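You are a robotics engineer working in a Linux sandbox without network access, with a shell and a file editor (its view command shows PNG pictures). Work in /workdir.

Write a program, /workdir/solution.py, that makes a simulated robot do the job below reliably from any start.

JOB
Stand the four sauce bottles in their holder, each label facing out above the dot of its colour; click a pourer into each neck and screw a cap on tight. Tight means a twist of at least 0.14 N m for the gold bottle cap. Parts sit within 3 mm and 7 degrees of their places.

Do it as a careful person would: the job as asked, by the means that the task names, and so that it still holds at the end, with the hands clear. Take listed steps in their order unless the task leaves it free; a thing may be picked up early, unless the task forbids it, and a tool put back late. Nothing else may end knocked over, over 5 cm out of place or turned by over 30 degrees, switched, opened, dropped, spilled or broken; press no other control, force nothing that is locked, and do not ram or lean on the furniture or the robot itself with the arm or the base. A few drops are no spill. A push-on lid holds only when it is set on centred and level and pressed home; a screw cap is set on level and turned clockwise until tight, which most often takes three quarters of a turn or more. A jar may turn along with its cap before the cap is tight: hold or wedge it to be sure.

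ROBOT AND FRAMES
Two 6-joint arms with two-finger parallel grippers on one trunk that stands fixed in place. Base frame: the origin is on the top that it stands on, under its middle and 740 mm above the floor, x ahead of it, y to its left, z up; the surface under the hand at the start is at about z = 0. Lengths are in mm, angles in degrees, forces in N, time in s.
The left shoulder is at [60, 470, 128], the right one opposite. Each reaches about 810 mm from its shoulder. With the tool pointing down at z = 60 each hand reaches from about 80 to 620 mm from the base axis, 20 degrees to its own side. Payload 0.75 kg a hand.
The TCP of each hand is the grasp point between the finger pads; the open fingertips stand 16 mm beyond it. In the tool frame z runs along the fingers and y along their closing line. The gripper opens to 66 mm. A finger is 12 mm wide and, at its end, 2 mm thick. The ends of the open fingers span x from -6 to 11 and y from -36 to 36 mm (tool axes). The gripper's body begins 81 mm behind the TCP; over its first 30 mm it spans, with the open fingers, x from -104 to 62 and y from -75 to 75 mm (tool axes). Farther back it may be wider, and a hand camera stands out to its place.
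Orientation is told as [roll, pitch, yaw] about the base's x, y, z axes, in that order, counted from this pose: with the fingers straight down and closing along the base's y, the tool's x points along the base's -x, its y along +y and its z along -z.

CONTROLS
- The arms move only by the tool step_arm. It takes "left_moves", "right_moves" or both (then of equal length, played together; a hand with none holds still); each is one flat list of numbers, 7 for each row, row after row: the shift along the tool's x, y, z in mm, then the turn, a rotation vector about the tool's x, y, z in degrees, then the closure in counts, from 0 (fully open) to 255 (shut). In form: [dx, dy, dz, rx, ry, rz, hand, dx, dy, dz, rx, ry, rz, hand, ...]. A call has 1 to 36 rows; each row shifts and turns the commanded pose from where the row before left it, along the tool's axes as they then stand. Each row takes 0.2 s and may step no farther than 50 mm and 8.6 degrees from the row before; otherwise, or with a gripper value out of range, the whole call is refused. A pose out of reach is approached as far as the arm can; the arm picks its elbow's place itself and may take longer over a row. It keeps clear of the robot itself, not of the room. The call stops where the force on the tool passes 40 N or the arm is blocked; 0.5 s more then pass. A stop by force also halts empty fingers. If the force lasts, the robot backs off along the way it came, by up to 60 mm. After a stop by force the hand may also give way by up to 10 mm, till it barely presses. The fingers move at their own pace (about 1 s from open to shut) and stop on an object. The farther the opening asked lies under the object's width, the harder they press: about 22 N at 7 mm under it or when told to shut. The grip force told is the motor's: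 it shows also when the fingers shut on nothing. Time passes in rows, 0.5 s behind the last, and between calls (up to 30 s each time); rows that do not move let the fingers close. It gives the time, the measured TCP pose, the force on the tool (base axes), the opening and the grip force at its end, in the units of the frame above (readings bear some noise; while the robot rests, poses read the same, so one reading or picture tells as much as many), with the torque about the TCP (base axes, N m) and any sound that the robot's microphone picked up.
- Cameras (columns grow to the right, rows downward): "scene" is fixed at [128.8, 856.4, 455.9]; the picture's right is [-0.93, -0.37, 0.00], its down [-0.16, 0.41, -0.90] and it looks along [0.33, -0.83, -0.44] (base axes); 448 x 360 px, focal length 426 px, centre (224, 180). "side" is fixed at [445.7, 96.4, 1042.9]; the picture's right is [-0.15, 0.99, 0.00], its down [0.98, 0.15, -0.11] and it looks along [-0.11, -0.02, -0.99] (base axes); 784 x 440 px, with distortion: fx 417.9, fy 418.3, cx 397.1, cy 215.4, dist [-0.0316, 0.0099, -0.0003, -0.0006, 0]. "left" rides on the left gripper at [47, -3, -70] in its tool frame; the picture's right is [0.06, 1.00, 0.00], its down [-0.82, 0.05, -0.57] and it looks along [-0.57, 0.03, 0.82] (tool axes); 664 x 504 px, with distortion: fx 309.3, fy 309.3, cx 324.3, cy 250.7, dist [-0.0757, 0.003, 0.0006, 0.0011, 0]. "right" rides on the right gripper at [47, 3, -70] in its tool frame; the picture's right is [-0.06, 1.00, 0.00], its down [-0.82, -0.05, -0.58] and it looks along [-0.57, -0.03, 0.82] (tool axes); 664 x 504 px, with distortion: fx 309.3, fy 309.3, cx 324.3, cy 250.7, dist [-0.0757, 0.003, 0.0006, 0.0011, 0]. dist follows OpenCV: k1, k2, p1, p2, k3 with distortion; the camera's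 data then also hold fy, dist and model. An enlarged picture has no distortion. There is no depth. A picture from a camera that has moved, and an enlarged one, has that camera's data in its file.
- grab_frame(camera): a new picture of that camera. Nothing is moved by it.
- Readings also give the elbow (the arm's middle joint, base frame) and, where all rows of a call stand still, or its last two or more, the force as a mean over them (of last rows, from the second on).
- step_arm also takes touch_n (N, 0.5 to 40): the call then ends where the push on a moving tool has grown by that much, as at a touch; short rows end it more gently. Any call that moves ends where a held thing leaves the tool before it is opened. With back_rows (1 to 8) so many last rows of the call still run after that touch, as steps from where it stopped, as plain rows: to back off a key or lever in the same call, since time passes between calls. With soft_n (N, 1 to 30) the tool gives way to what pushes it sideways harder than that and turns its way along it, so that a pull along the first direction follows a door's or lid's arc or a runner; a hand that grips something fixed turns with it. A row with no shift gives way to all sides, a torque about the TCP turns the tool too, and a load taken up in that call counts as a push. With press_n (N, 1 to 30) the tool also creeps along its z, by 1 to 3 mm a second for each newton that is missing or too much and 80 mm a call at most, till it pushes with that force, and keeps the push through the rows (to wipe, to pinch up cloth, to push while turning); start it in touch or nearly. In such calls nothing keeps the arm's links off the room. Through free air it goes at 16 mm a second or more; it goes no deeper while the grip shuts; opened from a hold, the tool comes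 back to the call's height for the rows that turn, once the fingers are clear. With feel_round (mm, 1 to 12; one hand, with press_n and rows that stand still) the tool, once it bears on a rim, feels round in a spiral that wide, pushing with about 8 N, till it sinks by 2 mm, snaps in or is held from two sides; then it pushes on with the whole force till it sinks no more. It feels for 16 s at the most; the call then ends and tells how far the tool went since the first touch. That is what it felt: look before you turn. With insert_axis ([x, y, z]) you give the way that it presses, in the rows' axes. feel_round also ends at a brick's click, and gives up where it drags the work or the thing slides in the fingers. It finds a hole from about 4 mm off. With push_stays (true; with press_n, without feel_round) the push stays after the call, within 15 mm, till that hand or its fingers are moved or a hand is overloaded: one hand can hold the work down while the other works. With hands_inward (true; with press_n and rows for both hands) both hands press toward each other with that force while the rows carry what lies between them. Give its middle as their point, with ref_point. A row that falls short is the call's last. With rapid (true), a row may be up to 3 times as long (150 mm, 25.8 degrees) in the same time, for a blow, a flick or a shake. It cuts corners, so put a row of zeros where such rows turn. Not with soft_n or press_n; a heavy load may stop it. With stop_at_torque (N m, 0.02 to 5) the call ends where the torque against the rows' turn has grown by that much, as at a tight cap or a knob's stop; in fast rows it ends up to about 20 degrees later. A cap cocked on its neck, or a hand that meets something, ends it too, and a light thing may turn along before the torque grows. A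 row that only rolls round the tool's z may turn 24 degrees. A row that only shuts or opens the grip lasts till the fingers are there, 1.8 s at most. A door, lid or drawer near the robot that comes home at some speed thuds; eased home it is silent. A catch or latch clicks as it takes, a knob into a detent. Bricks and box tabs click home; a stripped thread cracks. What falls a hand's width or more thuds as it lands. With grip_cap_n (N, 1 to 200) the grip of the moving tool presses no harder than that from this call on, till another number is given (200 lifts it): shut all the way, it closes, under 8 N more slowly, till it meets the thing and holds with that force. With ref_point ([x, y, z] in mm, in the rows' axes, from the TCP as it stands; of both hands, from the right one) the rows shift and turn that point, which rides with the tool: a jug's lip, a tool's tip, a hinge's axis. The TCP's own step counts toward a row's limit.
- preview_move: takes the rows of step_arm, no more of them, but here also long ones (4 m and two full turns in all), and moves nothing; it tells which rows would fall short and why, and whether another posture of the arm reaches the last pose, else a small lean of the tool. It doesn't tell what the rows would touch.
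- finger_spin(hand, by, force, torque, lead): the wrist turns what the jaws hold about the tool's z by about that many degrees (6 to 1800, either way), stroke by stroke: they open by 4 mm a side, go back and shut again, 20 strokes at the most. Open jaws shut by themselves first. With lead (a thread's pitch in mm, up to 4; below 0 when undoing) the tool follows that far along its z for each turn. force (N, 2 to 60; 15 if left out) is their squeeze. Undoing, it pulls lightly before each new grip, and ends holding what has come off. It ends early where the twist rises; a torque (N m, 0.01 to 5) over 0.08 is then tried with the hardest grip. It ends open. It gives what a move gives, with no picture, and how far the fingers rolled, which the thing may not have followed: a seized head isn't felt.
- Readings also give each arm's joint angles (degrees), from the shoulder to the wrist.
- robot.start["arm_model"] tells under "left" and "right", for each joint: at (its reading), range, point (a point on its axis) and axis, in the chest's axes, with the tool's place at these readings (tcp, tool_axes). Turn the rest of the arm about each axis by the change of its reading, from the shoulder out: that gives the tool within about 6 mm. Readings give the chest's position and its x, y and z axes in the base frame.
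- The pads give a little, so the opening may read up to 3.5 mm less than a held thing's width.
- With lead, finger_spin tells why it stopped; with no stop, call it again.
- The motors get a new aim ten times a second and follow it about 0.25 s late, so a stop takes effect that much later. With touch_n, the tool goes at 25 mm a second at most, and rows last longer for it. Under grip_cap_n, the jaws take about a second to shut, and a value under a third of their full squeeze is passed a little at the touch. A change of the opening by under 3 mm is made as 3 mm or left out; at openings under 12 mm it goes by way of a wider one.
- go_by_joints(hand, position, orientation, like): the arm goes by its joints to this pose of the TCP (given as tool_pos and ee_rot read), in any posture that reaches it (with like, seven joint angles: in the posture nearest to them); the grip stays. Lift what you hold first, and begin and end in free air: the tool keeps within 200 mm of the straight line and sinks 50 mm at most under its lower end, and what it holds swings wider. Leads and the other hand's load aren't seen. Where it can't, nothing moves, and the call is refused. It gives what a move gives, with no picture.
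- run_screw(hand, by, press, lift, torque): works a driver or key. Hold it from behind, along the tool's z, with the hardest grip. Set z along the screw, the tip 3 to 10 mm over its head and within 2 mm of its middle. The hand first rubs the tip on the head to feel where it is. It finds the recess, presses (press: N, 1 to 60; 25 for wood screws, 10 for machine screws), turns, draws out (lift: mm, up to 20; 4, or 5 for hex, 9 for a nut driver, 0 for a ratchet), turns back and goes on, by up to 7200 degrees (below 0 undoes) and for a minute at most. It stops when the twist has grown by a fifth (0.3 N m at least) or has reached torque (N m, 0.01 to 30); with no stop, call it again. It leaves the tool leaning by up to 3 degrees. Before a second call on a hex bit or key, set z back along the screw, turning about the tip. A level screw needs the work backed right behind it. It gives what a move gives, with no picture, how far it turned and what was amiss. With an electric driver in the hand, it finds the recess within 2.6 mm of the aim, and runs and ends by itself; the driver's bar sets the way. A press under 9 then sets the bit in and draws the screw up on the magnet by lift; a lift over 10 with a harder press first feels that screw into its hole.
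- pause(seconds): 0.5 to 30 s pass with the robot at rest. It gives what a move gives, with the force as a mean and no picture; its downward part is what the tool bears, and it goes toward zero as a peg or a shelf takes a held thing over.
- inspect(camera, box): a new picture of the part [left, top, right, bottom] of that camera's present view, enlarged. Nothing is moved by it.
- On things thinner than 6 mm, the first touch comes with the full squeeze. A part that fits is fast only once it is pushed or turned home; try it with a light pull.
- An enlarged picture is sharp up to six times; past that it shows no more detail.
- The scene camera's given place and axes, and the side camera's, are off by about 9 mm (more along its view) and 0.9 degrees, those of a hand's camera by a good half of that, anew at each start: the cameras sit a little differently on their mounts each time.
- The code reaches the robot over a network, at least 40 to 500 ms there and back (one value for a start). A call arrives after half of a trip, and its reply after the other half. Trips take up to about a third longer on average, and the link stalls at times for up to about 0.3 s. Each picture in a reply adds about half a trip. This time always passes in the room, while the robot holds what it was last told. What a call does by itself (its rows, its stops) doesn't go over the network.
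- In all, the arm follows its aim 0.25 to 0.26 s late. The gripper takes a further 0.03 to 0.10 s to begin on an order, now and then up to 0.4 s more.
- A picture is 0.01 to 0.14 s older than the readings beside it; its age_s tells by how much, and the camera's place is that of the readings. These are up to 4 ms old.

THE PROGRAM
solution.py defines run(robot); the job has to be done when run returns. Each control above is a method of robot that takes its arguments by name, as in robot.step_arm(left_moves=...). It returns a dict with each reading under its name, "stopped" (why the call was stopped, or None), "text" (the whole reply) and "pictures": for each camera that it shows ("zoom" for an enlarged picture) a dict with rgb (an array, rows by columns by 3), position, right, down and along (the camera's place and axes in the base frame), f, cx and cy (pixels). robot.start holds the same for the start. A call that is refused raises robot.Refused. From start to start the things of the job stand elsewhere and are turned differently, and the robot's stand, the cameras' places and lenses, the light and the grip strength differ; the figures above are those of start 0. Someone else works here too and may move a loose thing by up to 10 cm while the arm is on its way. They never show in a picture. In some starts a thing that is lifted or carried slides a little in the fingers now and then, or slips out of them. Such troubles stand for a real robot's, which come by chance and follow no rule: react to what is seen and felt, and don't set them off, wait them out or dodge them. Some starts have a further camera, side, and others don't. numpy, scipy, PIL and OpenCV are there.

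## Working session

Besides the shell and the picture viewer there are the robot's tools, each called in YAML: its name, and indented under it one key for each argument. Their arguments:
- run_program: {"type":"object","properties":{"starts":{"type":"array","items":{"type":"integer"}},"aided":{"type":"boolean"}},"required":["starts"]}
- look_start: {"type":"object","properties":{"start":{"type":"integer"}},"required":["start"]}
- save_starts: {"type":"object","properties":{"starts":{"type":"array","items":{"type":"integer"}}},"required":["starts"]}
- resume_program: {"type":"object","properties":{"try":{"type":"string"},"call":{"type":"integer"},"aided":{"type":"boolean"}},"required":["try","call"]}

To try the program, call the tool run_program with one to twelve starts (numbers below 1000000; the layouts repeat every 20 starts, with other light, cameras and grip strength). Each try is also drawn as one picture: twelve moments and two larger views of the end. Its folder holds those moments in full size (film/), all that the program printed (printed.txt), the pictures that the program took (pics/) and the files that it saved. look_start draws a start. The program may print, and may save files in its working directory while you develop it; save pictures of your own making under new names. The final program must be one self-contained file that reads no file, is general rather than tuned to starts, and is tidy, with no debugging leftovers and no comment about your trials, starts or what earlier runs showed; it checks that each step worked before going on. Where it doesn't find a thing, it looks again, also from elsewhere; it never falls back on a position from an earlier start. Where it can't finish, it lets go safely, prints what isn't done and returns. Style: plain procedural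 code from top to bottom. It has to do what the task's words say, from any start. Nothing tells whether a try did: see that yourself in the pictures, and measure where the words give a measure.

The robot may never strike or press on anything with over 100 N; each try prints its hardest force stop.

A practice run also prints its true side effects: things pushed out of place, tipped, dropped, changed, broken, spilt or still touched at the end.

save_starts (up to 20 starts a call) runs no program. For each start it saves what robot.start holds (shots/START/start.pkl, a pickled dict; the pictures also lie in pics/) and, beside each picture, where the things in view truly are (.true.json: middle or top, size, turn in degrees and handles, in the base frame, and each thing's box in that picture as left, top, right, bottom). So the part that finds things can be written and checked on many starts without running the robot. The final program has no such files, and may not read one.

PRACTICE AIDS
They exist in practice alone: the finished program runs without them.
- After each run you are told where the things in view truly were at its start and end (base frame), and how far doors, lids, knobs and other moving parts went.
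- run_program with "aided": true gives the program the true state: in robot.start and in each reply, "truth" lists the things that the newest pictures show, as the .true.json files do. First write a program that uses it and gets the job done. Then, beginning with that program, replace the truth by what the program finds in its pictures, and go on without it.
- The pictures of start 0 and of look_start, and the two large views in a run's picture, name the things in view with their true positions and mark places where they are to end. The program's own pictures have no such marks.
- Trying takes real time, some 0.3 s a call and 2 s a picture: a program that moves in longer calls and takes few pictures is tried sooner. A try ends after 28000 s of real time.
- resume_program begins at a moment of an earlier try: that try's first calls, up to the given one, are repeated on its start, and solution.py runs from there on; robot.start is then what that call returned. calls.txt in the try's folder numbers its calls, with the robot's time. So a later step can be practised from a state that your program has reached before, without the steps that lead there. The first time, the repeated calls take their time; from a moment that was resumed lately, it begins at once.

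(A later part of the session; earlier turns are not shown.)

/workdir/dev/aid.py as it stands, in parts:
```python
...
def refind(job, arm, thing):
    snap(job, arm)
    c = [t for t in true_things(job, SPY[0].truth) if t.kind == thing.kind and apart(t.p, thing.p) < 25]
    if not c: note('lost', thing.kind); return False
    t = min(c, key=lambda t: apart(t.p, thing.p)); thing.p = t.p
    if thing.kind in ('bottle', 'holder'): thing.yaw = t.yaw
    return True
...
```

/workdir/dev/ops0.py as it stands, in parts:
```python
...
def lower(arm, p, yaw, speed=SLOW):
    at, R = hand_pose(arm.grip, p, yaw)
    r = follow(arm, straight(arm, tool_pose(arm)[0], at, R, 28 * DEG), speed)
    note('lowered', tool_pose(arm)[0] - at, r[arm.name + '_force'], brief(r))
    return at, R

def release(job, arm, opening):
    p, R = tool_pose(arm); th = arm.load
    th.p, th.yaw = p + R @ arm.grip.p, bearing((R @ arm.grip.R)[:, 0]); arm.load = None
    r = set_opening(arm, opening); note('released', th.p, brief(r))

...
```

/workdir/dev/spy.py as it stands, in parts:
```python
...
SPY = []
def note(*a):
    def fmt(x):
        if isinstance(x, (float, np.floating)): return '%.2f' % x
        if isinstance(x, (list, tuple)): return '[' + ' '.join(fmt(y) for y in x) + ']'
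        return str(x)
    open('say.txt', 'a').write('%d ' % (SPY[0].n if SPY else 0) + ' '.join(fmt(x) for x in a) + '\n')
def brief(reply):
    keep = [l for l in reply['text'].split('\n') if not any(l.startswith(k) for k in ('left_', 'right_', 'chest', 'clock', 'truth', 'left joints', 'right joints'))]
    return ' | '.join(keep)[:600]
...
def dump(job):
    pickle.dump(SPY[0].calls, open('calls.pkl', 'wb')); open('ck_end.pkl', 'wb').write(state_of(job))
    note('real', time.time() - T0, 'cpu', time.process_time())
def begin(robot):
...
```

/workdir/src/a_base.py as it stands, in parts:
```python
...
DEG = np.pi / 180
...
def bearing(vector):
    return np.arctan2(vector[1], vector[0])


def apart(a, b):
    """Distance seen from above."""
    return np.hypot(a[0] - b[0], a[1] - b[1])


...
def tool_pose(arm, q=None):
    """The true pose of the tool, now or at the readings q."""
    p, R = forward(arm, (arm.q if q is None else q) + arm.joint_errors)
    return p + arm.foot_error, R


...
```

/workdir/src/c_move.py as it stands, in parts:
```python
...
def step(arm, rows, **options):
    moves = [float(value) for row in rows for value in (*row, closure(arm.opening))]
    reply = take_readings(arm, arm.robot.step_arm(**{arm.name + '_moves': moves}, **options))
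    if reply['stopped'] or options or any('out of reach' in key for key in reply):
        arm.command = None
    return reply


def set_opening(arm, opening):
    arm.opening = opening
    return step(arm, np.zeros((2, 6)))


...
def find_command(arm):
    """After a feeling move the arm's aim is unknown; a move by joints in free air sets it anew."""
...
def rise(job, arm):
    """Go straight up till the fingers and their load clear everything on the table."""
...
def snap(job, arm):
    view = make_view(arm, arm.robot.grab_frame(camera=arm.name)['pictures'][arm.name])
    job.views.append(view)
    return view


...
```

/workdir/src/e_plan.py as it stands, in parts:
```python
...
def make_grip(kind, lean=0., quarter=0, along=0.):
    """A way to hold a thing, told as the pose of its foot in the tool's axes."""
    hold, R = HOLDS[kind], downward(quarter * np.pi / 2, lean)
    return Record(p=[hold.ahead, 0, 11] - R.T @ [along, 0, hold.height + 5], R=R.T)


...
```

```bash
cd /workdir && cat dev/spy.py dev/aid.py dev/ops0.py dev/e8.py dev/build.py dev/common.py
```

```text
import pickle, time, traceback, base64
T0 = time.time()
np.set_printoptions(precision=2, suppress=True, linewidth=200)
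class Spy:
    def __init__(s, robot, first=0):
        s.r = robot; s.start = robot.start; s.Refused = robot.Refused; s.n = first; s.calls = []; s.truth = robot.start.get('truth'); s.job = None
    def __getattr__(s, name):
        def f(**kw):
            t0 = time.time(); r = getattr(s.r, name)(**kw); s.n += 1; r['wall'] = time.time() - t0
            if r.get('pictures'): s.truth = r.get('truth')
            st = {a.name: (None if a.command is None else a.command.copy(), a.sag.copy()) for a in s.job.arms} if s.job else None
            s.calls.append((s.n, name, kw, {k: v for k, v in r.items() if k not in ('pictures', 'scene', 'side', 'left', 'right')}, st))
            return r
        return f
SPY = []
def note(*a):
    def fmt(x):
        if isinstance(x, (float, np.floating)): return '%.2f' % x
        if isinstance(x, (list, tuple)): return '[' + ' '.join(fmt(y) for y in x) + ']'
        return str(x)
    open('say.txt', 'a').write('%d ' % (SPY[0].n if SPY else 0) + ' '.join(fmt(x) for x in a) + '\n')
def brief(reply):
    keep = [l for l in reply['text'].split('\n') if not any(l.startswith(k) for k in ('left_', 'right_', 'chest', 'clock', 'truth', 'left joints', 'right joints'))]
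    return ' | '.join(keep)[:600]
def state_of(job):
    robots = [a.robot for a in job.arms]; views = job.views
    for a in job.arms: a.robot = None
    job.views = []
    s = pickle.dumps(job)
    for a, r in zip(job.arms, robots): a.robot = r
    job.views = views
    return s
def checkpoint(job, tag):
    SPY[0].pause(seconds=.5)
    open('ck_%d.pkl' % SPY[0].n, 'wb').write(state_of(job)); note('CHECKPOINT', tag)
def dump(job):
    pickle.dump(SPY[0].calls, open('calls.pkl', 'wb')); open('ck_end.pkl', 'wb').write(state_of(job))
    note('real', time.time() - T0, 'cpu', time.process_time())
def begin(robot):
    first = globals().get('RESUME_AT', 0)
    spy = Spy(robot, first); SPY.append(spy)
    if first:
        job = pickle.loads(base64.b64decode(RESUME_STATE))
        for a in job.arms: a.robot = spy; take_readings(a, spy.start)
    else:
        job = Record(arms=[make_arm(spy, 'left', 1), make_arm(spy, 'right', -1)], views=[], things=[make_thing('post', (0, 0, 0))])
    spy.job = job
    return job

KINDS = {'holder': 'holder', 'sauce bottle': 'bottle', 'pourer': 'pourer', 'cap': 'cap', 'leaflet': 'leaflet'}
def true_things(job, truth):
    out = []
    for t in truth or []:
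        kind = [v for k, v in KINDS.items() if t['name'].endswith(k)]
        if not kind: continue
        th = make_thing(kind[0], np.r_[t['centre'][:2], t['foot_top_z'][0]] + job.shift, t['yaw'] * DEG); th.name = t['name']; th.tilt = t['tilt']
        if th.kind == 'leaflet': th.yaw += np.pi / 2; th.p -= heading(th.yaw) * 96
        out.append(th)
    return out
def find_all(job):
    T = [t for c in SPY[0].calls for t in c[3].get('truth') or []] + SPY[0].start['truth']
    h = [t for t in T if t['name'].endswith('holder')][0]
    job.shift = job.holder.p - np.r_[h['centre'][:2], 0]
    job.holder.yaw += np.pi * (abs(wrap(job.holder.yaw - h['yaw'] * DEG)) > 1.5)
    for th in true_things(job, T):
        if not any(o.kind == th.kind and apart(o.p, th.p) < 15 for o in job.things): job.things.append(th)
def refind(job, arm, thing):
    snap(job, arm)
    c = [t for t in true_things(job, SPY[0].truth) if t.kind == thing.kind and apart(t.p, thing.p) < 25]
    if not c: note('lost', thing.kind); return False
    t = min(c, key=lambda t: apart(t.p, thing.p)); thing.p = t.p
    if thing.kind in ('bottle', 'holder'): thing.yaw = t.yaw
    return True
def measure_load(job, arm):
    snap(job, arm); p, R = tool_pose(arm); th = arm.load
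    c = [t for t in true_things(job, SPY[0].truth) if t.kind == th.kind]
    t = min(c, key=lambda t: np.linalg.norm(t.p - p - R @ arm.grip.p))
    new = R.T @ (t.p - p); note('in hand', new, 'was', arm.grip.p, 'tilt', t.tilt, 'yaw', t.yaw / DEG, bearing((R @ arm.grip.R)[:, 0]) / DEG, 'width', arm.width)
    arm.grip.p = new

def pick(job, arm, thing, grip, yaw):
    hold = HOLDS[thing.kind]
    def pose(back):
        at, R = hand_pose(grip, thing.p, thing.yaw if thing.kind in ('bottle', 'holder') else yaw)
        return at - R[:, 2] * back, R
    arm.opening = 66.
    travel(job, arm, way_down(arm, grip, thing.p, yaw, hold.far))
    refind(job, arm, thing)
    follow(arm, straight(arm, tool_pose(arm)[0], *pose(hold.near), 28 * DEG), FAST / 2)
    refind(job, arm, thing)
    arm.opening = hold.opening
    follow(arm, straight(arm, tool_pose(arm)[0], *pose(8), 28 * DEG), SLOW)
    note('before settle', tool_pose(arm)[0] - pose(8)[0])
    follow(arm, straight(arm, tool_pose(arm)[0], *pose(0), 28 * DEG), SLOW)
    note('at grip', tool_pose(arm)[0] - pose(0)[0])
    note('settled', settle(arm, *pose(0), 1.))
    r = set_opening(arm, 0); r = set_opening(arm, 0)
    note('closed', thing.kind, arm.width, r[arm.name + '_grasp_force'], brief(r))
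    arm.load, arm.grip = thing, Record(p=grip.p.copy(), R=grip.R.copy())

def hover(job, arm, p, yaw, height):
    travel(job, arm, way_down(arm, arm.grip, p, yaw, height))

def lower(arm, p, yaw, speed=SLOW):
    at, R = hand_pose(arm.grip, p, yaw)
    r = follow(arm, straight(arm, tool_pose(arm)[0], at, R, 28 * DEG), speed)
    note('lowered', tool_pose(arm)[0] - at, r[arm.name + '_force'], brief(r))
    return at, R

def release(job, arm, opening):
    p, R = tool_pose(arm); th = arm.load
    th.p, th.yaw = p + R @ arm.grip.p, bearing((R @ arm.grip.R)[:, 0]); arm.load = None
    r = set_opening(arm, opening); note('released', th.p, brief(r))

def named(job, word):
    return [t for t in job.things if word in getattr(t, 'name', '')]

def slot(job, k):
    return job.holder.p + heading(job.holder.yaw) * POCKETS[k] + UP * POCKET_FLOOR

def put_bottle(job, arm, bottle, k):
    _, grip, yaw = [w for w in ways_to_pick(job, arm, bottle, 0) if rate_grip(job, arm, 'bottle', w[1], slot(job, k), job.holder.yaw, [bottle]) < 99][0]
    pick(job, arm, bottle, grip, yaw)
    hover(job, arm, slot(job, k), job.holder.yaw, 70); measure_load(job, arm); refind(job, arm, job.holder)
    note('settled', settle(arm, *lower(arm, slot(job, k) + UP * 32, job.holder.yaw), .6)); measure_load(job, arm)
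    lower(arm, slot(job, k) + UP * 12, job.holder.yaw); lower(arm, slot(job, k) - UP, job.holder.yaw)
    release(job, arm, 58); rise(job, arm); refind(job, arm, bottle); note('bottle at', bottle.p - slot(job, k), (bottle.yaw - job.holder.yaw) / DEG)

def fetch(job, arm, kind, target):
    thing = min((t for t in job.things if t.kind == kind and t.p[2] < 20), key=lambda t: apart(t.p, arm.shoulder))
    _, grip, yaw = ways_to_pick(job, arm, thing, 0)[0]
    pick(job, arm, thing, grip, yaw)
    spare = [t for t in job.things if apart(t.p, target) < 20]
    yaw = best_yaw(job, arm, kind, grip, target, ALL_ROUND, spare, 5)[1]
    hover(job, arm, target, yaw, 45); measure_load(job, arm)
    return yaw

FRICTION = np.array([.12, .9, .35, .2, .17, .2]) * DEG
def run(robot):
    job = begin(robot); left, right = job.arms; arm = right
    rng = np.random.default_rng(1)
    try:
        b = named(job, 'raspberry')[0]
        lower(arm, b.p + UP * 135, job.yaw)
        q = arm.q.copy(); q[5] = -165 * DEG; follow(arm, [q]); yaw = bearing((tool_pose(arm)[1] @ arm.grip.R)[:, 0])
        lower(arm, b.p + UP * 122, yaw); lower(arm, b.p + UP * 110, yaw)
        r = step(arm, np.zeros((5, 6)), press_n=8, feel_round=3); note('felt', brief(r), tool_pose(arm)[0], r['right_force'], r['clock']); measure_load(job, arm)
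        cap = arm.load
        def roll(n, d, dz=0, **kw):
            r = step(arm, [[0, 0, dz, 0, 0, d]] * n, **kw)
            note('roll', arm.q[5] / DEG, tool_pose(arm)[0], r['right_ft_torque'], r['right_force'], brief(r), r['clock'], r['wall']); return r
        def back():
            p, R = tool_pose(arm); cap.p = p + R @ arm.grip.p
            arm.opening = 46; step(arm, [[0, 0, -6, 0, 0, 0], [0] * 6, [0] * 6, [0, 0, -16, 0, 0, 0], [0, 0, -16, 0, 0, 0]]); note('up', tool_pose(arm)[0])
            n = int(np.ceil((arm.q[5] / DEG + 162) / 24)); roll(n, -(arm.q[5] / DEG + 162) / n)
            find_command(arm); refind(job, arm, cap); note('cap', cap.p)
            arm.grip = make_grip('cap'); arm.grip.p[2] += 4; arm.sag[1] = -1.1 * DEG
            lower(arm, cap.p, bearing((tool_pose(arm)[1] @ arm.grip.R)[:, 0]))
            set_opening(arm, 0); note(arm.width, tool_pose(arm)[0])
        roll(14, 23, press_n=3, stop_at_torque=.2); measure_load(job, arm); back()
        roll(14, 23, .2, stop_at_torque=.2); measure_load(job, arm); back()
        for k in range(2):
            r = roll(36, 9, .075, stop_at_torque=.15); measure_load(job, arm)
            if r['stopped']: break
            back()
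        for j in range(12):
            r = roll(1, 1 + j // 3)
        measure_load(job, arm)
        roll(1, -3)
        checkpoint(job, 'tight')
        R = tool_pose(arm)[1]
        for k in range(2):
            r = step(arm, [[*(R.T @ [4, -3, 0]), 0, 0, 0]] * 9); note('drag', tool_pose(arm)[0], r['right_force'], brief(r))
        release(job, arm, 54); rise(job, arm); park(job, arm)
        arm = left; LOG = []
        for P in ((300, 200), (480, 150)):
            travel(job, arm, straight(arm, np.r_[P, 240.], np.r_[P, 190.], downward(np.pi), .5))
            base = arm.q.copy()
            for k in range(30):
                goal = base + np.r_[rng.uniform(-.25, .25), 0, 0, rng.uniform(-.6, .6, 2), 0] * DEG
                J = np.array([1, 0, 0, 1, 1, 0], bool); mode = k % 3; q0 = arm.q.copy()
                if mode == 0: cs = [np.where(J, goal + FRICTION * np.sign(goal - arm.q), arm.command)]
                if mode == 1: cs = [np.where(J, goal + FRICTION * s, arm.command) for s in (-6, -6, -2, 1)]
                if mode == 2: cs = [np.where(J, goal + FRICTION * s, arm.command) for s in (-5, 4, -3, 2, -1, 0)]
                ps = [forward(arm, c) for c in [arm.command] + cs]; arm.command = cs[-1]
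                step(arm, [[*R.T @ (p2 - p), *turn_vector(R.T @ R2) / DEG] for (p, R), (p2, R2) in zip(ps, ps[1:])])
                LOG.append(np.r_[mode, (goal - q0)[J] / DEG, (arm.q - goal)[J] / DEG, (arm.q - q0)[1:3] / DEG])
        pickle.dump(np.array(LOG), open('trim.pkl', 'wb'))
    except Exception:
        note(traceback.format_exc()); print(traceback.format_exc())
    dump(job)
import sys,base64
# build.py file... [--ck runs/x/ck_N.pkl]
a=sys.argv[1:];ck=None
if '--ck' in a: i=a.index('--ck');ck=a[i+1];a=a[:i]+a[i+2:]
s=''.join(open('/workdir/'+f).read() for f in a)
if ck: s+='\nRESUME_AT=%s\nRESUME_STATE=%r\n'%(ck.split('_')[-1][:-4],base64.b64encode(open(ck,'rb').read()))
compile(s,'solution.py','exec');open('/workdir/solution.py','w').write(s)
import pickle, json, glob, numpy as np, cv2
def load(n):
    s=pickle.load(open(f'/workdir/shots/{n}/start.pkl','rb'))
    things=[]
    for f in sorted(glob.glob(f'/workdir/shots/{n}/pics/*.true.json')):
        for t in json.load(open(f))['things']:
            if not any(t['name']==u['name'] and t['centre']==u['centre'] for u in things):
                things.append(t)
    return s,things
def tile(ims,cols):
    h=max(i.shape[0] for i in ims); w=max(i.shape[1] for i in ims)
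    rows=(len(ims)+cols-1)//cols
    out=np.zeros((rows*h,cols*w,3),np.uint8)
    for k,i in enumerate(ims):
        out[(k//cols)*h:(k//cols)*h+i.shape[0],(k%cols)*w:(k%cols)*w+i.shape[1]]=i
    return out
def save(name,rgb):
    cv2.imwrite(name,rgb[:,:,::-1])
```

```bash
cd /workdir && cat runs/011_start13/say.txt | cut -c1-260 | head -70; ls runs/011_start13 runs/008_start13; ls runs/008_start13/pics | head -100; cat runs/011_start13/printed.txt | head -50
```

```text
159 lowered [-0.41  1.24  0.07] [-6.40 -17.10 -5.70] 
161 lowered [ 0.19 -0.69 -1.26] [8.00 17.50 4.40] 
162 lowered [-0.95  1.68  1.17] [2.40 4.30 4.40] 
163 felt the right tool went since the first touch: [-0.4, 0.5, -0.6] [238.75  -1.58 140.26] [-1.10 -2.10 13.40] 359.90
164 in hand [-0.32 -1.   25.27] was [-0.1   1.18 24.94] tilt 1 yaw 124.00 50.59 width 30.90
165 roll 156.49 [243.02  -5.3  140.78] [-0.46 0.10 0.07] [3.00 1.70 11.40]  364.40 7.67
166 in hand [ 0.61 -1.13 24.78] was [-0.32 -1.   25.27] tilt 2 yaw 163.00 89.08 width 30.90
167 up [239.91  -3.13 169.27]
168 roll -161.18 [239.1   -2.74 167.24] [0.31 -0.19 -0.04] [-3.30 -9.40 -3.60]  371.10 3.20
170 cap [241.07  -4.4  109.  ]
171 lowered [ 1.95 -3.09 -2.66] [7.00 18.70 3.00] 
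172 32.10 [242.55  -8.22 138.76]
173 roll 159.06 [241.53  -6.71 137.9 ] [0.37 -0.16 0.07] [1.70 4.80 -0.50]  380.40 5.00
174 in hand [ 2.49 -0.65 29.88] was [ 1.  0. 32.] tilt 2 yaw -154.00 86.65 width 31.80
175 up [242.67  -7.63 172.9 ]
176 roll -161.27 [243.37  -7.52 175.22] [-0.08 0.09 0.01] [3.50 10.20 1.40]  386.90 2.55
178 cap [241.07  -8.4  106.  ]
179 lowered [-0.38  2.81 -1.8 ] [6.80 14.80 2.40] 
180 31.40 [240.02  -7.02 135.2 ]
181 roll 162.20 [240.52  -7.82 133.56] [-0.21 0.02 0.07] [4.30 5.70 -0.90]  401.10 11.15
182 in hand [ 1.25 -0.77 28.56] was [ 1.  0. 32.] tilt 1 yaw -116.00 83.61 width 31.10
183 up [238.97  -8.76 165.08]
184 roll -161.04 [238.96  -7.55 169.7 ] [-0.32 0.18 0.00] [7.20 16.30 3.70]  407.70 2.67
186 cap [242.07  -7.4  104.  ]
187 lowered [ 0.04 -0.5  -4.48] [0.30 2.40 4.00] 
188 31.20 [241.54  -9.24 128.68]
189 roll 161.79 [241.64  -9.86 125.99] [-0.11 0.25 0.07] [4.00 10.80 9.90]  422.50 13.33
190 in hand [ 1.57 -0.71 24.98] was [ 1.  0. 32.] tilt 1 yaw -80.00 83.71 width 31.00
191 up [242.29 -10.38 157.86]
192 roll -161.33 [243.6  -10.27 160.86] [-0.18 0.07 0.00] [2.10 4.10 3.20]  429.00 2.44
194 cap [242.07  -8.4  101.  ]
195 lowered [-2.35 -1.34 -4.38] [1.60 6.40 4.40] 
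196 31.60 [239.05 -10.58 127.21]
197 roll -161.05 [239.05 -10.48 127.21] [-0.42 0.15 0.07] [3.50 10.00 9.50]  436.50 1.30
198 roll -159.91 [238.95 -10.47 127.22] [0.44 -0.03 0.05] [-3.60 -12.20 -0.20]  437.80 1.42
199 roll -159.22 [238.94 -10.38 127.22] [-0.39 0.12 0.07] [4.20 9.60 8.40]  439.10 1.16
200 roll -156.97 [238.95 -10.38 127.21] [0.28 -0.08 0.02] [-3.20 -8.60 0.40]  440.20 1.27
201 roll -155.14 [238.84 -10.28 127.22] [0.17 0.01 0.12] [-1.00 -2.90 0.70]  441.40 1.15
202 roll -153.14 [238.74 -10.18 127.21] [0.13 0.02 0.07] [-1.30 -2.70 -0.30]  442.60 1.24
203 roll -149.98 [238.54 -10.07 127.22] [0.03 0.06 0.07] [-0.80 -1.30 0.40]  443.80 1.25
204 roll -147.08 [238.44  -9.97 127.12] [-0.02 0.05 0.09] [-0.20 0.50 1.60]  445.00 1.16
205 roll -144.11 [238.34  -9.88 127.01] [0.01 0.09 0.03] [0.30 0.20 1.30]  446.10 1.48
206 roll -140.13 [238.24  -9.68 127.01] [-0.04 0.09 0.05] [0.20 1.30 1.00]  447.30 1.40
207 roll -136.33 [238.03  -9.48 127.01] [0.15 0.03 0.07] [-4.20 -11.30 -0.10]  448.50 1.15
208 roll -132.05 [238.03  -9.09 126.99] [0.09 0.01 0.10] [-4.90 -11.00 -0.20]  449.60 1.30
209 in hand [ 3.86 -0.79 25.93] was [ 1.  0. 32.] tilt 1 yaw -109.00 17.61 width 31.60
210 roll -134.25 [238.43  -9.08 126.9 ] [0.46 -0.04 -0.08] [-3.50 -5.60 0.00]  451.40 1.42
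211 CHECKPOINT tight
212 drag [257.21 -24.09 128.44] [-3.20 16.20 8.50] 
213 drag [302.58 -53.27 127.89] [0.30 7.50 3.50] 
214 released [305.27 -51.17 101.89] 
278 real 245.94 cpu 1.59
runs/008_start13:
calls.pkl
calls.txt
ck_127.pkl
ck_158.pkl
ck_49.pkl
ck_end.pkl
film
film.png
pics
printed.txt
say.txt
solution.py

runs/011_start13:
calls.pkl
calls.txt
ck_211.pkl
ck_end.pkl
film
film.png
pics
printed.txt
say.txt
solution.py
trim.pkl
000_left.json
000_left.png
000_right.json
000_right.png
000_scene.json
000_scene.png
000_side.json
000_side.png
007_left.json
007_left.png
010_left.json
010_left.png
012_left.json
012_left.png
015_left.json
015_left.png
017_left.json
017_left.png
020_left.json
020_left.png
024_right.json
024_right.png
026_right.json
026_right.png
029_right.json
029_right.png
031_right.json
031_right.png
034_right.json
034_right.png
036_right.json
036_right.png
040_left.json
040_left.png
043_left.json
043_left.png
045_left.json
045_left.png
048_left.json
048_left.png
052_right.json
052_right.png
055_right.json
055_right.png
057_right.json
057_right.png
060_right.json
060_right.png
065_left.json
065_left.png
068_left.json
068_left.png
083_left.json
083_left.png
084_left.json
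084_left.png
092_left.json
092_left.png
098_left.json
098_left.png
101_left.json
101_left.png
103_left.json
103_left.png
117_left.json
117_left.png
118_left.json
118_left.png
127_left.json
127_left.png
132_left.json
132_left.png
135_left.json
135_left.png
137_left.json
137_left.png
146_left.json
146_left.png
154_left.json
154_left.png
158_left.json
158_left.png
162_left.json
162_left.png
166_right.json
166_right.png
168_right.json
168_right.png
181_right.json
181_right.png
189_right.json
189_right.png
192_right.json
192_right.png
195_right.json
195_right.png
199_right.json
199_right.png
```

View /workdir/start0/pics/000_side.png

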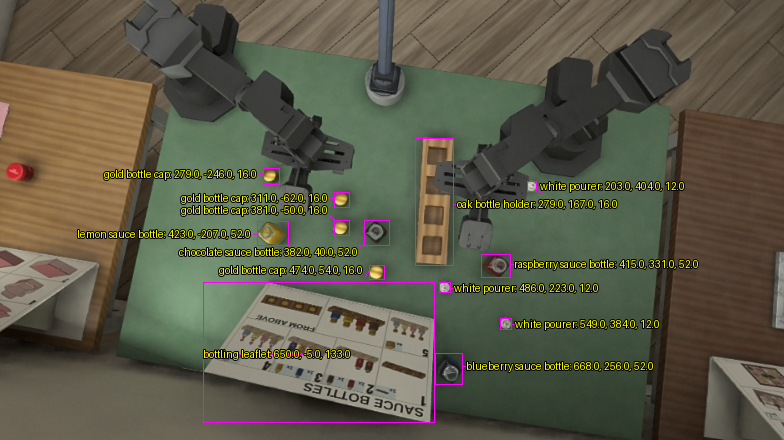

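```bash
cd /workdir && cat > dev/e9.py <<'EOF'

FRICTION = np.array([.12, .9, .35, .2, .17, .2]) * DEG
def run(robot):
    job = begin(robot); left, right = job.arms; arm = right
    try:
        cap = arm.load
        def roll(n, d, dz=0, **kw):
            r = step(arm, [[0, 0, dz, 0, 0, d]] * n, **kw)
            note('roll', n * d, arm.q[5] / DEG, tool_pose(arm)[0], r['right_ft_torque'], r['right_force'], arm.width, r['right_grasp_force'], brief(r), r['clock']); return r
        def back():
            p, R = tool_pose(arm); cap.p = p + R @ arm.grip.p
            arm.opening = 46; step(arm, [[0, 0, -6, 0, 0, 0], [0] * 6, [0] * 6, [0, 0, -16, 0, 0, 0], [0, 0, -16, 0, 0, 0]]); note('up', tool_pose(arm)[0])
            n = int(np.ceil((arm.q[5] / DEG + 162) / 24)); roll(n, -(arm.q[5] / DEG + 162) / n)
            find_command(arm); refind(job, arm, cap); note('cap', cap.p)
            arm.grip = make_grip('cap'); arm.grip.p[2] += 4; arm.sag[1] = -1.1 * DEG
            lower(arm, cap.p, bearing((tool_pose(arm)[1] @ arm.grip.R)[:, 0]))
            set_opening(arm, 0); note(arm.width, tool_pose(arm)[0])
        def truth():
            snap(job, arm)
            for t in SPY[0].truth:
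                if apart(np.array(t['centre']), tool_pose(arm)[0] - job.shift) < 20 or 'holder' in t['name']:
                    note('   ', {k: v for k, v in t.items() if k not in ('box', 'size')})
        truth()
        high = 0
        for k in range(60):
            if arm.q[5] > 150 * DEG:
                truth(); back()
            r = roll(2, 7.5 if not high else 2, .06 if not high else 0)
            tz = abs(r['right_ft_torque'][2])
            if tz > .17: high += 1
            if high and high % 3 == 1: truth()
            if high > 22 or 'heard' in r: break
        truth()
        roll(1, -5); truth()
        release(job, arm, 50); rise(job, arm); truth()
    except Exception:
        note(traceback.format_exc()); print(traceback.format_exc())
    dump(job)
EOF
python3 dev/build.py src/a_base.py src/b_pic.py src/c_move.py src/e_plan.py dev/spy.py dev/aid.py dev/ops0.py dev/e9.py --ck runs/011_start13/ck_211.pkl
```

```text
(no output)
```

resume_program:
  try: "011_start13"
  call: 211
  aided: true

```text
start 13: the program ran to its end; ended at 504 s after 42 calls; force stops 0; side effects: none; picture: runs/012_start13/film.png
truly, at the start (base frame, mm): oak bottle holder middle [273.0, 7.0, 16.0], turned 19.0 degrees; chocolate sauce bottle middle [542.0, -233.0, 52.0], turned 23.0 degrees; raspberry sauce bottle middle [425.0, 401.0, 52.0], turned 46.0 degrees; lemon sauce bottle middle [302.0, -131.0, 52.0], turned -92.0 degrees; blueberry sauce bottle middle [337.0, 219.0, 52.0], turned 26.0 degrees; white pourer middle [471.0, 204.0, 12.0], turned -178.0 degrees; white pourer middle [359.0, 339.0, 12.0], turned 67.0 degrees; white pourer middle [186.0, 404.0, 12.0], turned -9.0 degrees; white pourer middle [496.0, 480.0,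 12.0], turned 79.0 degrees; gold bottle cap middle [455.0, -295.0, 16.0], turned 48.0 degrees; gold bottle cap middle [305.0, -213.0, 16.0], turned -49.0 degrees; gold bottle cap middle [389.0, -275.0, 16.0], turned 130.0 degrees; gold bottle cap middle [493.0, -161.0, 16.0], turned 11.0 degrees; bottling leaflet middle [618.0, 153.0, 133.0], turned -90.0 degrees
truly, at the end (base frame, mm): oak bottle holder middle [273.0, 7.0, 16.0], turned 17.0 degrees; chocolate sauce bottle middle [542.0, -233.0, 52.0], turned 23.0 degrees; raspberry sauce bottle middle [237.0, -4.0, 62.0], turned 16.0 degrees; lemon sauce bottle middle [302.0, -131.0, 52.0], turned -92.0 degrees; blueberry sauce bottle middle [379.0, 41.0, 62.0], turned 17.0 degrees; white pourer middle [471.0, 204.0, 12.0], turned -178.0 degrees; white pourer middle [359.0, 339.0, 12.0], turned 67.0 degrees; white pourer middle [496.0, 480.0, 12.0], turned 79.0 degrees; gold bottle cap middle [455.0, -295.0, 16.0], turned 48.0 degrees; gold bottle cap middle [237.0, -4.0, 116.0], turned 166.0 degrees; gold bottle cap middle [389.0, -275.0, 16.0], turned 130.0 degrees; gold bottle cap middle [493.0, -161.0, 16.0], turned 11.0 degrees; bottling leaflet middle [618.0, 153.0, 133.0], turned -90.0 degrees
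```

```bash
cd /workdir; cut -c1-330 runs/012_start13/say.txt
```

```text
212     {'name': 'oak bottle holder', 'centre': [274.0, 4.0, 16.0], 'yaw': 20.0, 'tilt': 0, 'foot_top_z': [0.0, 32.0]}
212     {'name': 'raspberry sauce bottle', 'centre': [239.0, -9.0, 62.0], 'yaw': 21.0, 'tilt': 1, 'foot_top_z': [10.0, 115.0]}
212     {'name': 'white pourer', 'centre': [238.0, -8.0, 117.0], 'yaw': -72.0, 'tilt': 1, 'foot_top_z': [105.0, 129.0]}
212     {'name': 'gold bottle cap', 'centre': [238.0, -8.0, 117.0], 'yaw': -107.0, 'tilt': 1, 'foot_top_z': [101.0, 133.0]}
213 roll 15.00 -120.07 [238.43  -8.68 126.81] [0.03 0.21 0.07] [2.70 8.00 6.80] 31.60 33.40  455.10
214 roll 15.00 -105.02 [238.12  -8.08 126.72] [0.14 0.13 0.05] [2.90 8.90 5.60] 31.60 33.30  456.60
215 roll 15.00 -90.33 [238.42  -7.98 126.62] [0.24 0.02 0.03] [-0.70 0.20 0.10] 31.60 33.30  458.00
216 roll 15.00 -75.27 [239.42  -7.87 126.24] [0.07 0.05 0.07] [0.80 3.30 2.00] 31.60 33.10  459.40
217 roll 15.00 -61.09 [240.12  -7.97 126.56] [0.39 -0.21 0.24] [-1.20 -1.90 -0.10] 31.60 32.80  460.70
218     {'name': 'oak bottle holder', 'centre': [274.0, 4.0, 16.0], 'yaw': 20.0, 'tilt': 0, 'foot_top_z': [0.0, 32.0]}
218     {'name': 'raspberry sauce bottle', 'centre': [238.0, -10.0, 62.0], 'yaw': 20.0, 'tilt': 1, 'foot_top_z': [10.0, 115.0]}
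218     {'name': 'white pourer', 'centre': [239.0, -11.0, 117.0], 'yaw': -73.0, 'tilt': 1, 'foot_top_z': [105.0, 129.0]}
218     {'name': 'gold bottle cap', 'centre': [239.0, -11.0, 116.0], 'yaw': 179.0, 'tilt': 1, 'foot_top_z': [100.0, 133.0]}
219 roll 4 -57.09 [240.42  -7.96 126.66] [0.50 -0.26 0.28] [0.30 -2.10 -0.70] 31.60 33.70  462.70
220 roll 4 -52.80 [240.72  -8.26 126.77] [0.69 -0.31 0.26] [-1.20 -5.30 0.20] 31.60 32.60  464.10
221 roll 4 -49.08 [240.82  -8.16 126.67] [-0.20 -0.16 0.34] [4.70 10.10 6.30] 31.60 33.50  465.50
222     {'name': 'oak bottle holder', 'centre': [274.0, 4.0, 16.0], 'yaw': 20.0, 'tilt': 0, 'foot_top_z': [0.0, 32.0]}
222     {'name': 'raspberry sauce bottle', 'centre': [239.0, -10.0, 63.0], 'yaw': 18.0, 'tilt': 2, 'foot_top_z': [10.0, 115.0]}
222     {'name': 'white pourer', 'centre': [239.0, -12.0, 117.0], 'yaw': -76.0, 'tilt': 2, 'foot_top_z': [105.0, 129.0]}
222     {'name': 'gold bottle cap', 'centre': [239.0, -12.0, 117.0], 'yaw': 167.0, 'tilt': 2, 'foot_top_z': [100.0, 133.0]}
223 roll 4 -45.77 [240.92  -8.46 126.67] [0.51 -0.28 0.58] [0.20 -3.40 -0.10] 31.80 32.80  467.50
224 roll 4 -41.90 [241.03  -8.46 126.47] [0.01 -0.10 0.56] [3.70 4.20 4.70] 31.90 32.80  468.90
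225 roll 4 -37.31 [241.13  -8.66 126.37] [-0.24 -0.04 0.43] [4.50 11.80 8.00] 31.80 33.50  470.20
226     {'name': 'oak bottle holder', 'centre': [274.0, 4.0, 16.0], 'yaw': 20.0, 'tilt': 0, 'foot_top_z': [0.0, 32.0]}
226     {'name': 'raspberry sauce bottle', 'centre': [238.0, -10.0, 62.0], 'yaw': 17.0, 'tilt': 1, 'foot_top_z': [10.0, 115.0]}
226     {'name': 'white pourer', 'centre': [238.0, -11.0, 117.0], 'yaw': -76.0, 'tilt': 1, 'foot_top_z': [105.0, 129.0]}
226     {'name': 'gold bottle cap', 'centre': [238.0, -11.0, 116.0], 'yaw': 167.0, 'tilt': 1, 'foot_top_z': [100.0, 133.0]}
227 roll 4 -33.27 [241.33  -8.87 126.07] [-0.22 -0.03 0.33] [7.50 15.80 9.80] 31.50 32.70  472.40
228 roll 4 -29.39 [241.44  -9.17 125.87] [-0.14 -0.05 0.39] [5.90 12.90 6.90] 31.20 32.60  473.80
229 roll 4 -26.07 [241.43  -9.27 125.87] [0.10 -0.11 0.59] [5.00 5.70 4.30] 30.90 33.00  475.10
230     {'name': 'oak bottle holder', 'centre': [274.0, 4.0, 16.0], 'yaw': 20.0, 'tilt': 0, 'foot_top_z': [0.0, 32.0]}
230     {'name': 'raspberry sauce bottle', 'centre': [238.0, -10.0, 62.0], 'yaw': 17.0, 'tilt': 1, 'foot_top_z': [10.0, 115.0]}
230     {'name': 'white pourer', 'centre': [238.0, -10.0, 117.0], 'yaw': -76.0, 'tilt': 1, 'foot_top_z': [105.0, 129.0]}
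230     {'name': 'gold bottle cap', 'centre': [238.0, -10.0, 116.0], 'yaw': 166.0, 'tilt': 1, 'foot_top_z': [100.0, 133.0]}
231 roll 4 -22.56 [241.64  -9.36 125.68] [0.29 -0.14 0.73] [1.60 0.70 0.90] 31.10 33.00  477.20
232 roll 4 -18.39 [241.64 -10.07 125.76] [0.39 -0.17 0.66] [-0.80 -7.10 0.30] 31.40 33.30  478.60
233 roll 4 -14.37 [241.55 -10.87 125.65] [0.28 -0.20 0.58] [0.20 -5.40 -0.50] 31.60 32.90  480.10
234     {'name': 'oak bottle holder', 'centre': [273.0, 4.0, 16.0], 'yaw': 20.0, 'tilt': 0, 'foot_top_z': [0.0, 32.0]}
234     {'name': 'raspberry sauce bottle', 'centre': [238.0, -9.0, 62.0], 'yaw': 17.0, 'tilt': 0, 'foot_top_z': [10.0, 114.0]}
234     {'name': 'white pourer', 'centre': [238.0, -9.0, 117.0], 'yaw': -76.0, 'tilt': 0, 'foot_top_z': [105.0, 128.0]}
234     {'name': 'gold bottle cap', 'centre': [238.0, -9.0, 116.0], 'yaw': 166.0, 'tilt': 0, 'foot_top_z': [100.0, 132.0]}
235 roll 4 -9.36 [241.26 -11.37 125.74] [0.16 0.03 0.44] [0.10 -5.10 3.30] 31.40 33.10  482.30
236 roll 4 -5.65 [240.56 -11.48 125.92] [-0.01 -0.02 0.52] [1.70 5.10 9.50] 30.90 33.10  483.70
237 roll 4 -2.13 [239.86 -11.28 125.91] [0.06 -0.12 0.54] [2.70 3.90 10.00] 30.70 32.90  485.00
238     {'name': 'oak bottle holder', 'centre': [273.0, 4.0, 16.0], 'yaw': 20.0, 'tilt': 1, 'foot_top_z': [0.0, 33.0]}
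238     {'name': 'raspberry sauce bottle', 'centre': [238.0, -8.0, 63.0], 'yaw': 17.0, 'tilt': 1, 'foot_top_z': [10.0, 115.0]}
238     {'name': 'white pourer', 'centre': [238.0, -7.0, 117.0], 'yaw': -76.0, 'tilt': 1, 'foot_top_z': [105.0, 129.0]}
238     {'name': 'gold bottle cap', 'centre': [238.0, -7.0, 116.0], 'yaw': 166.0, 'tilt': 1, 'foot_top_z': [100.0, 133.0]}
239 roll 4 1.88 [239.26 -11.89 125.89] [-0.02 -0.07 0.59] [1.60 1.80 7.70] 30.60 32.90  487.10
240 roll 4 5.94 [238.36 -11.89 126.1 ] [-0.41 0.31 0.61] [4.50 8.60 11.30] 30.10 33.00  488.50
241 roll 4 8.92 [236.94 -10.88 125.99] [-0.06 0.36 0.91] [-1.60 -2.80 3.20] 30.00 33.50  489.80
242     {'name': 'oak bottle holder', 'centre': [273.0, 6.0, 16.0], 'yaw': 18.0, 'tilt': 0, 'foot_top_z': [0.0, 32.0]}
242     {'name': 'raspberry sauce bottle', 'centre': [237.0, -5.0, 63.0], 'yaw': 15.0, 'tilt': 1, 'foot_top_z': [10.0, 115.0]}
242     {'name': 'white pourer', 'centre': [237.0, -4.0, 117.0], 'yaw': -78.0, 'tilt': 1, 'foot_top_z': [105.0, 129.0]}
242     {'name': 'gold bottle cap', 'centre': [237.0, -4.0, 117.0], 'yaw': 164.0, 'tilt': 1, 'foot_top_z': [100.0, 133.0]}
243 roll 4 14.96 [235.73 -10.68 126.09] [0.25 0.13 0.41] [-2.70 -7.80 2.30] 28.60 32.90  492.00
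244 roll 4 18.24 [235.23 -10.48 126.17] [-0.17 0.06 0.55] [0.10 2.90 8.80] 28.10 33.00  493.30
245 roll 4 22.02 [234.73 -10.68 126.28] [0.23 -0.01 0.54] [-7.90 -13.60 0.70] 27.50 33.10  494.70
246     {'name': 'oak bottle holder', 'centre': [273.0, 6.0, 16.0], 'yaw': 18.0, 'tilt': 0, 'foot_top_z': [0.0, 32.0]}
246     {'name': 'raspberry sauce bottle', 'centre': [238.0, -4.0, 63.0], 'yaw': 15.0, 'tilt': 2, 'foot_top_z': [10.0, 116.0]}
246     {'name': 'white pourer', 'centre': [239.0, -3.0, 117.0], 'yaw': -78.0, 'tilt': 2, 'foot_top_z': [105.0, 129.0]}
246     {'name': 'gold bottle cap', 'centre': [239.0, -3.0, 117.0], 'yaw': 165.0, 'tilt': 2, 'foot_top_z': [100.0, 133.0]}
247 roll 4 26.53 [234.21  -9.37 126.68] [0.30 -0.14 0.47] [-9.50 -17.50 -0.30] 27.10 33.20  496.70
248     {'name': 'oak bottle holder', 'centre': [273.0, 7.0, 16.0], 'yaw': 17.0, 'tilt': 0, 'foot_top_z': [0.0, 32.0]}
248     {'name': 'raspberry sauce bottle', 'centre': [238.0, -3.0, 63.0], 'yaw': 15.0, 'tilt': 2, 'foot_top_z': [10.0, 116.0]}
248     {'name': 'white pourer', 'centre': [240.0, -2.0, 117.0], 'yaw': -78.0, 'tilt': 2, 'foot_top_z': [105.0, 129.0]}
248     {'name': 'gold bottle cap', 'centre': [240.0, -2.0, 117.0], 'yaw': 164.0, 'tilt': 2, 'foot_top_z': [100.0, 133.0]}
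249 roll -5 24.28 [235.22  -9.67 126.59] [-0.23 0.11 -0.06] [-1.40 -1.10 7.10] 27.10 33.20  498.60
250     {'name': 'oak bottle holder', 'centre': [273.0, 7.0, 16.0], 'yaw': 17.0, 'tilt': 0, 'foot_top_z': [0.0, 32.0]}
250     {'name': 'raspberry sauce bottle', 'centre': [239.0, -3.0, 63.0], 'yaw': 17.0, 'tilt': 2, 'foot_top_z': [10.0, 116.0]}
250     {'name': 'white pourer', 'centre': [240.0, -2.0, 117.0], 'yaw': -76.0, 'tilt': 2, 'foot_top_z': [105.0, 130.0]}
250     {'name': 'gold bottle cap', 'centre': [240.0, -2.0, 117.0], 'yaw': 167.0, 'tilt': 2, 'foot_top_z': [100.0, 134.0]}
251 released [232.52 -13.25 100.75] 
253     {'name': 'oak bottle holder', 'centre': [273.0, 7.0, 16.0], 'yaw': 17.0, 'tilt': 0, 'foot_top_z': [0.0, 32.0]}
253     {'name': 'raspberry sauce bottle', 'centre': [237.0, -4.0, 62.0], 'yaw': 16.0, 'tilt': 0, 'foot_top_z': [10.0, 114.0]}
253     {'name': 'white pourer', 'centre': [237.0, -4.0, 117.0], 'yaw': -77.0, 'tilt': 0, 'foot_top_z': [105.0, 128.0]}
253     {'name': 'gold bottle cap', 'centre': [237.0, -4.0, 116.0], 'yaw': 166.0, 'tilt': 0, 'foot_top_z': [100.0, 132.0]}
253 real 225.17 cpu 1.23
```

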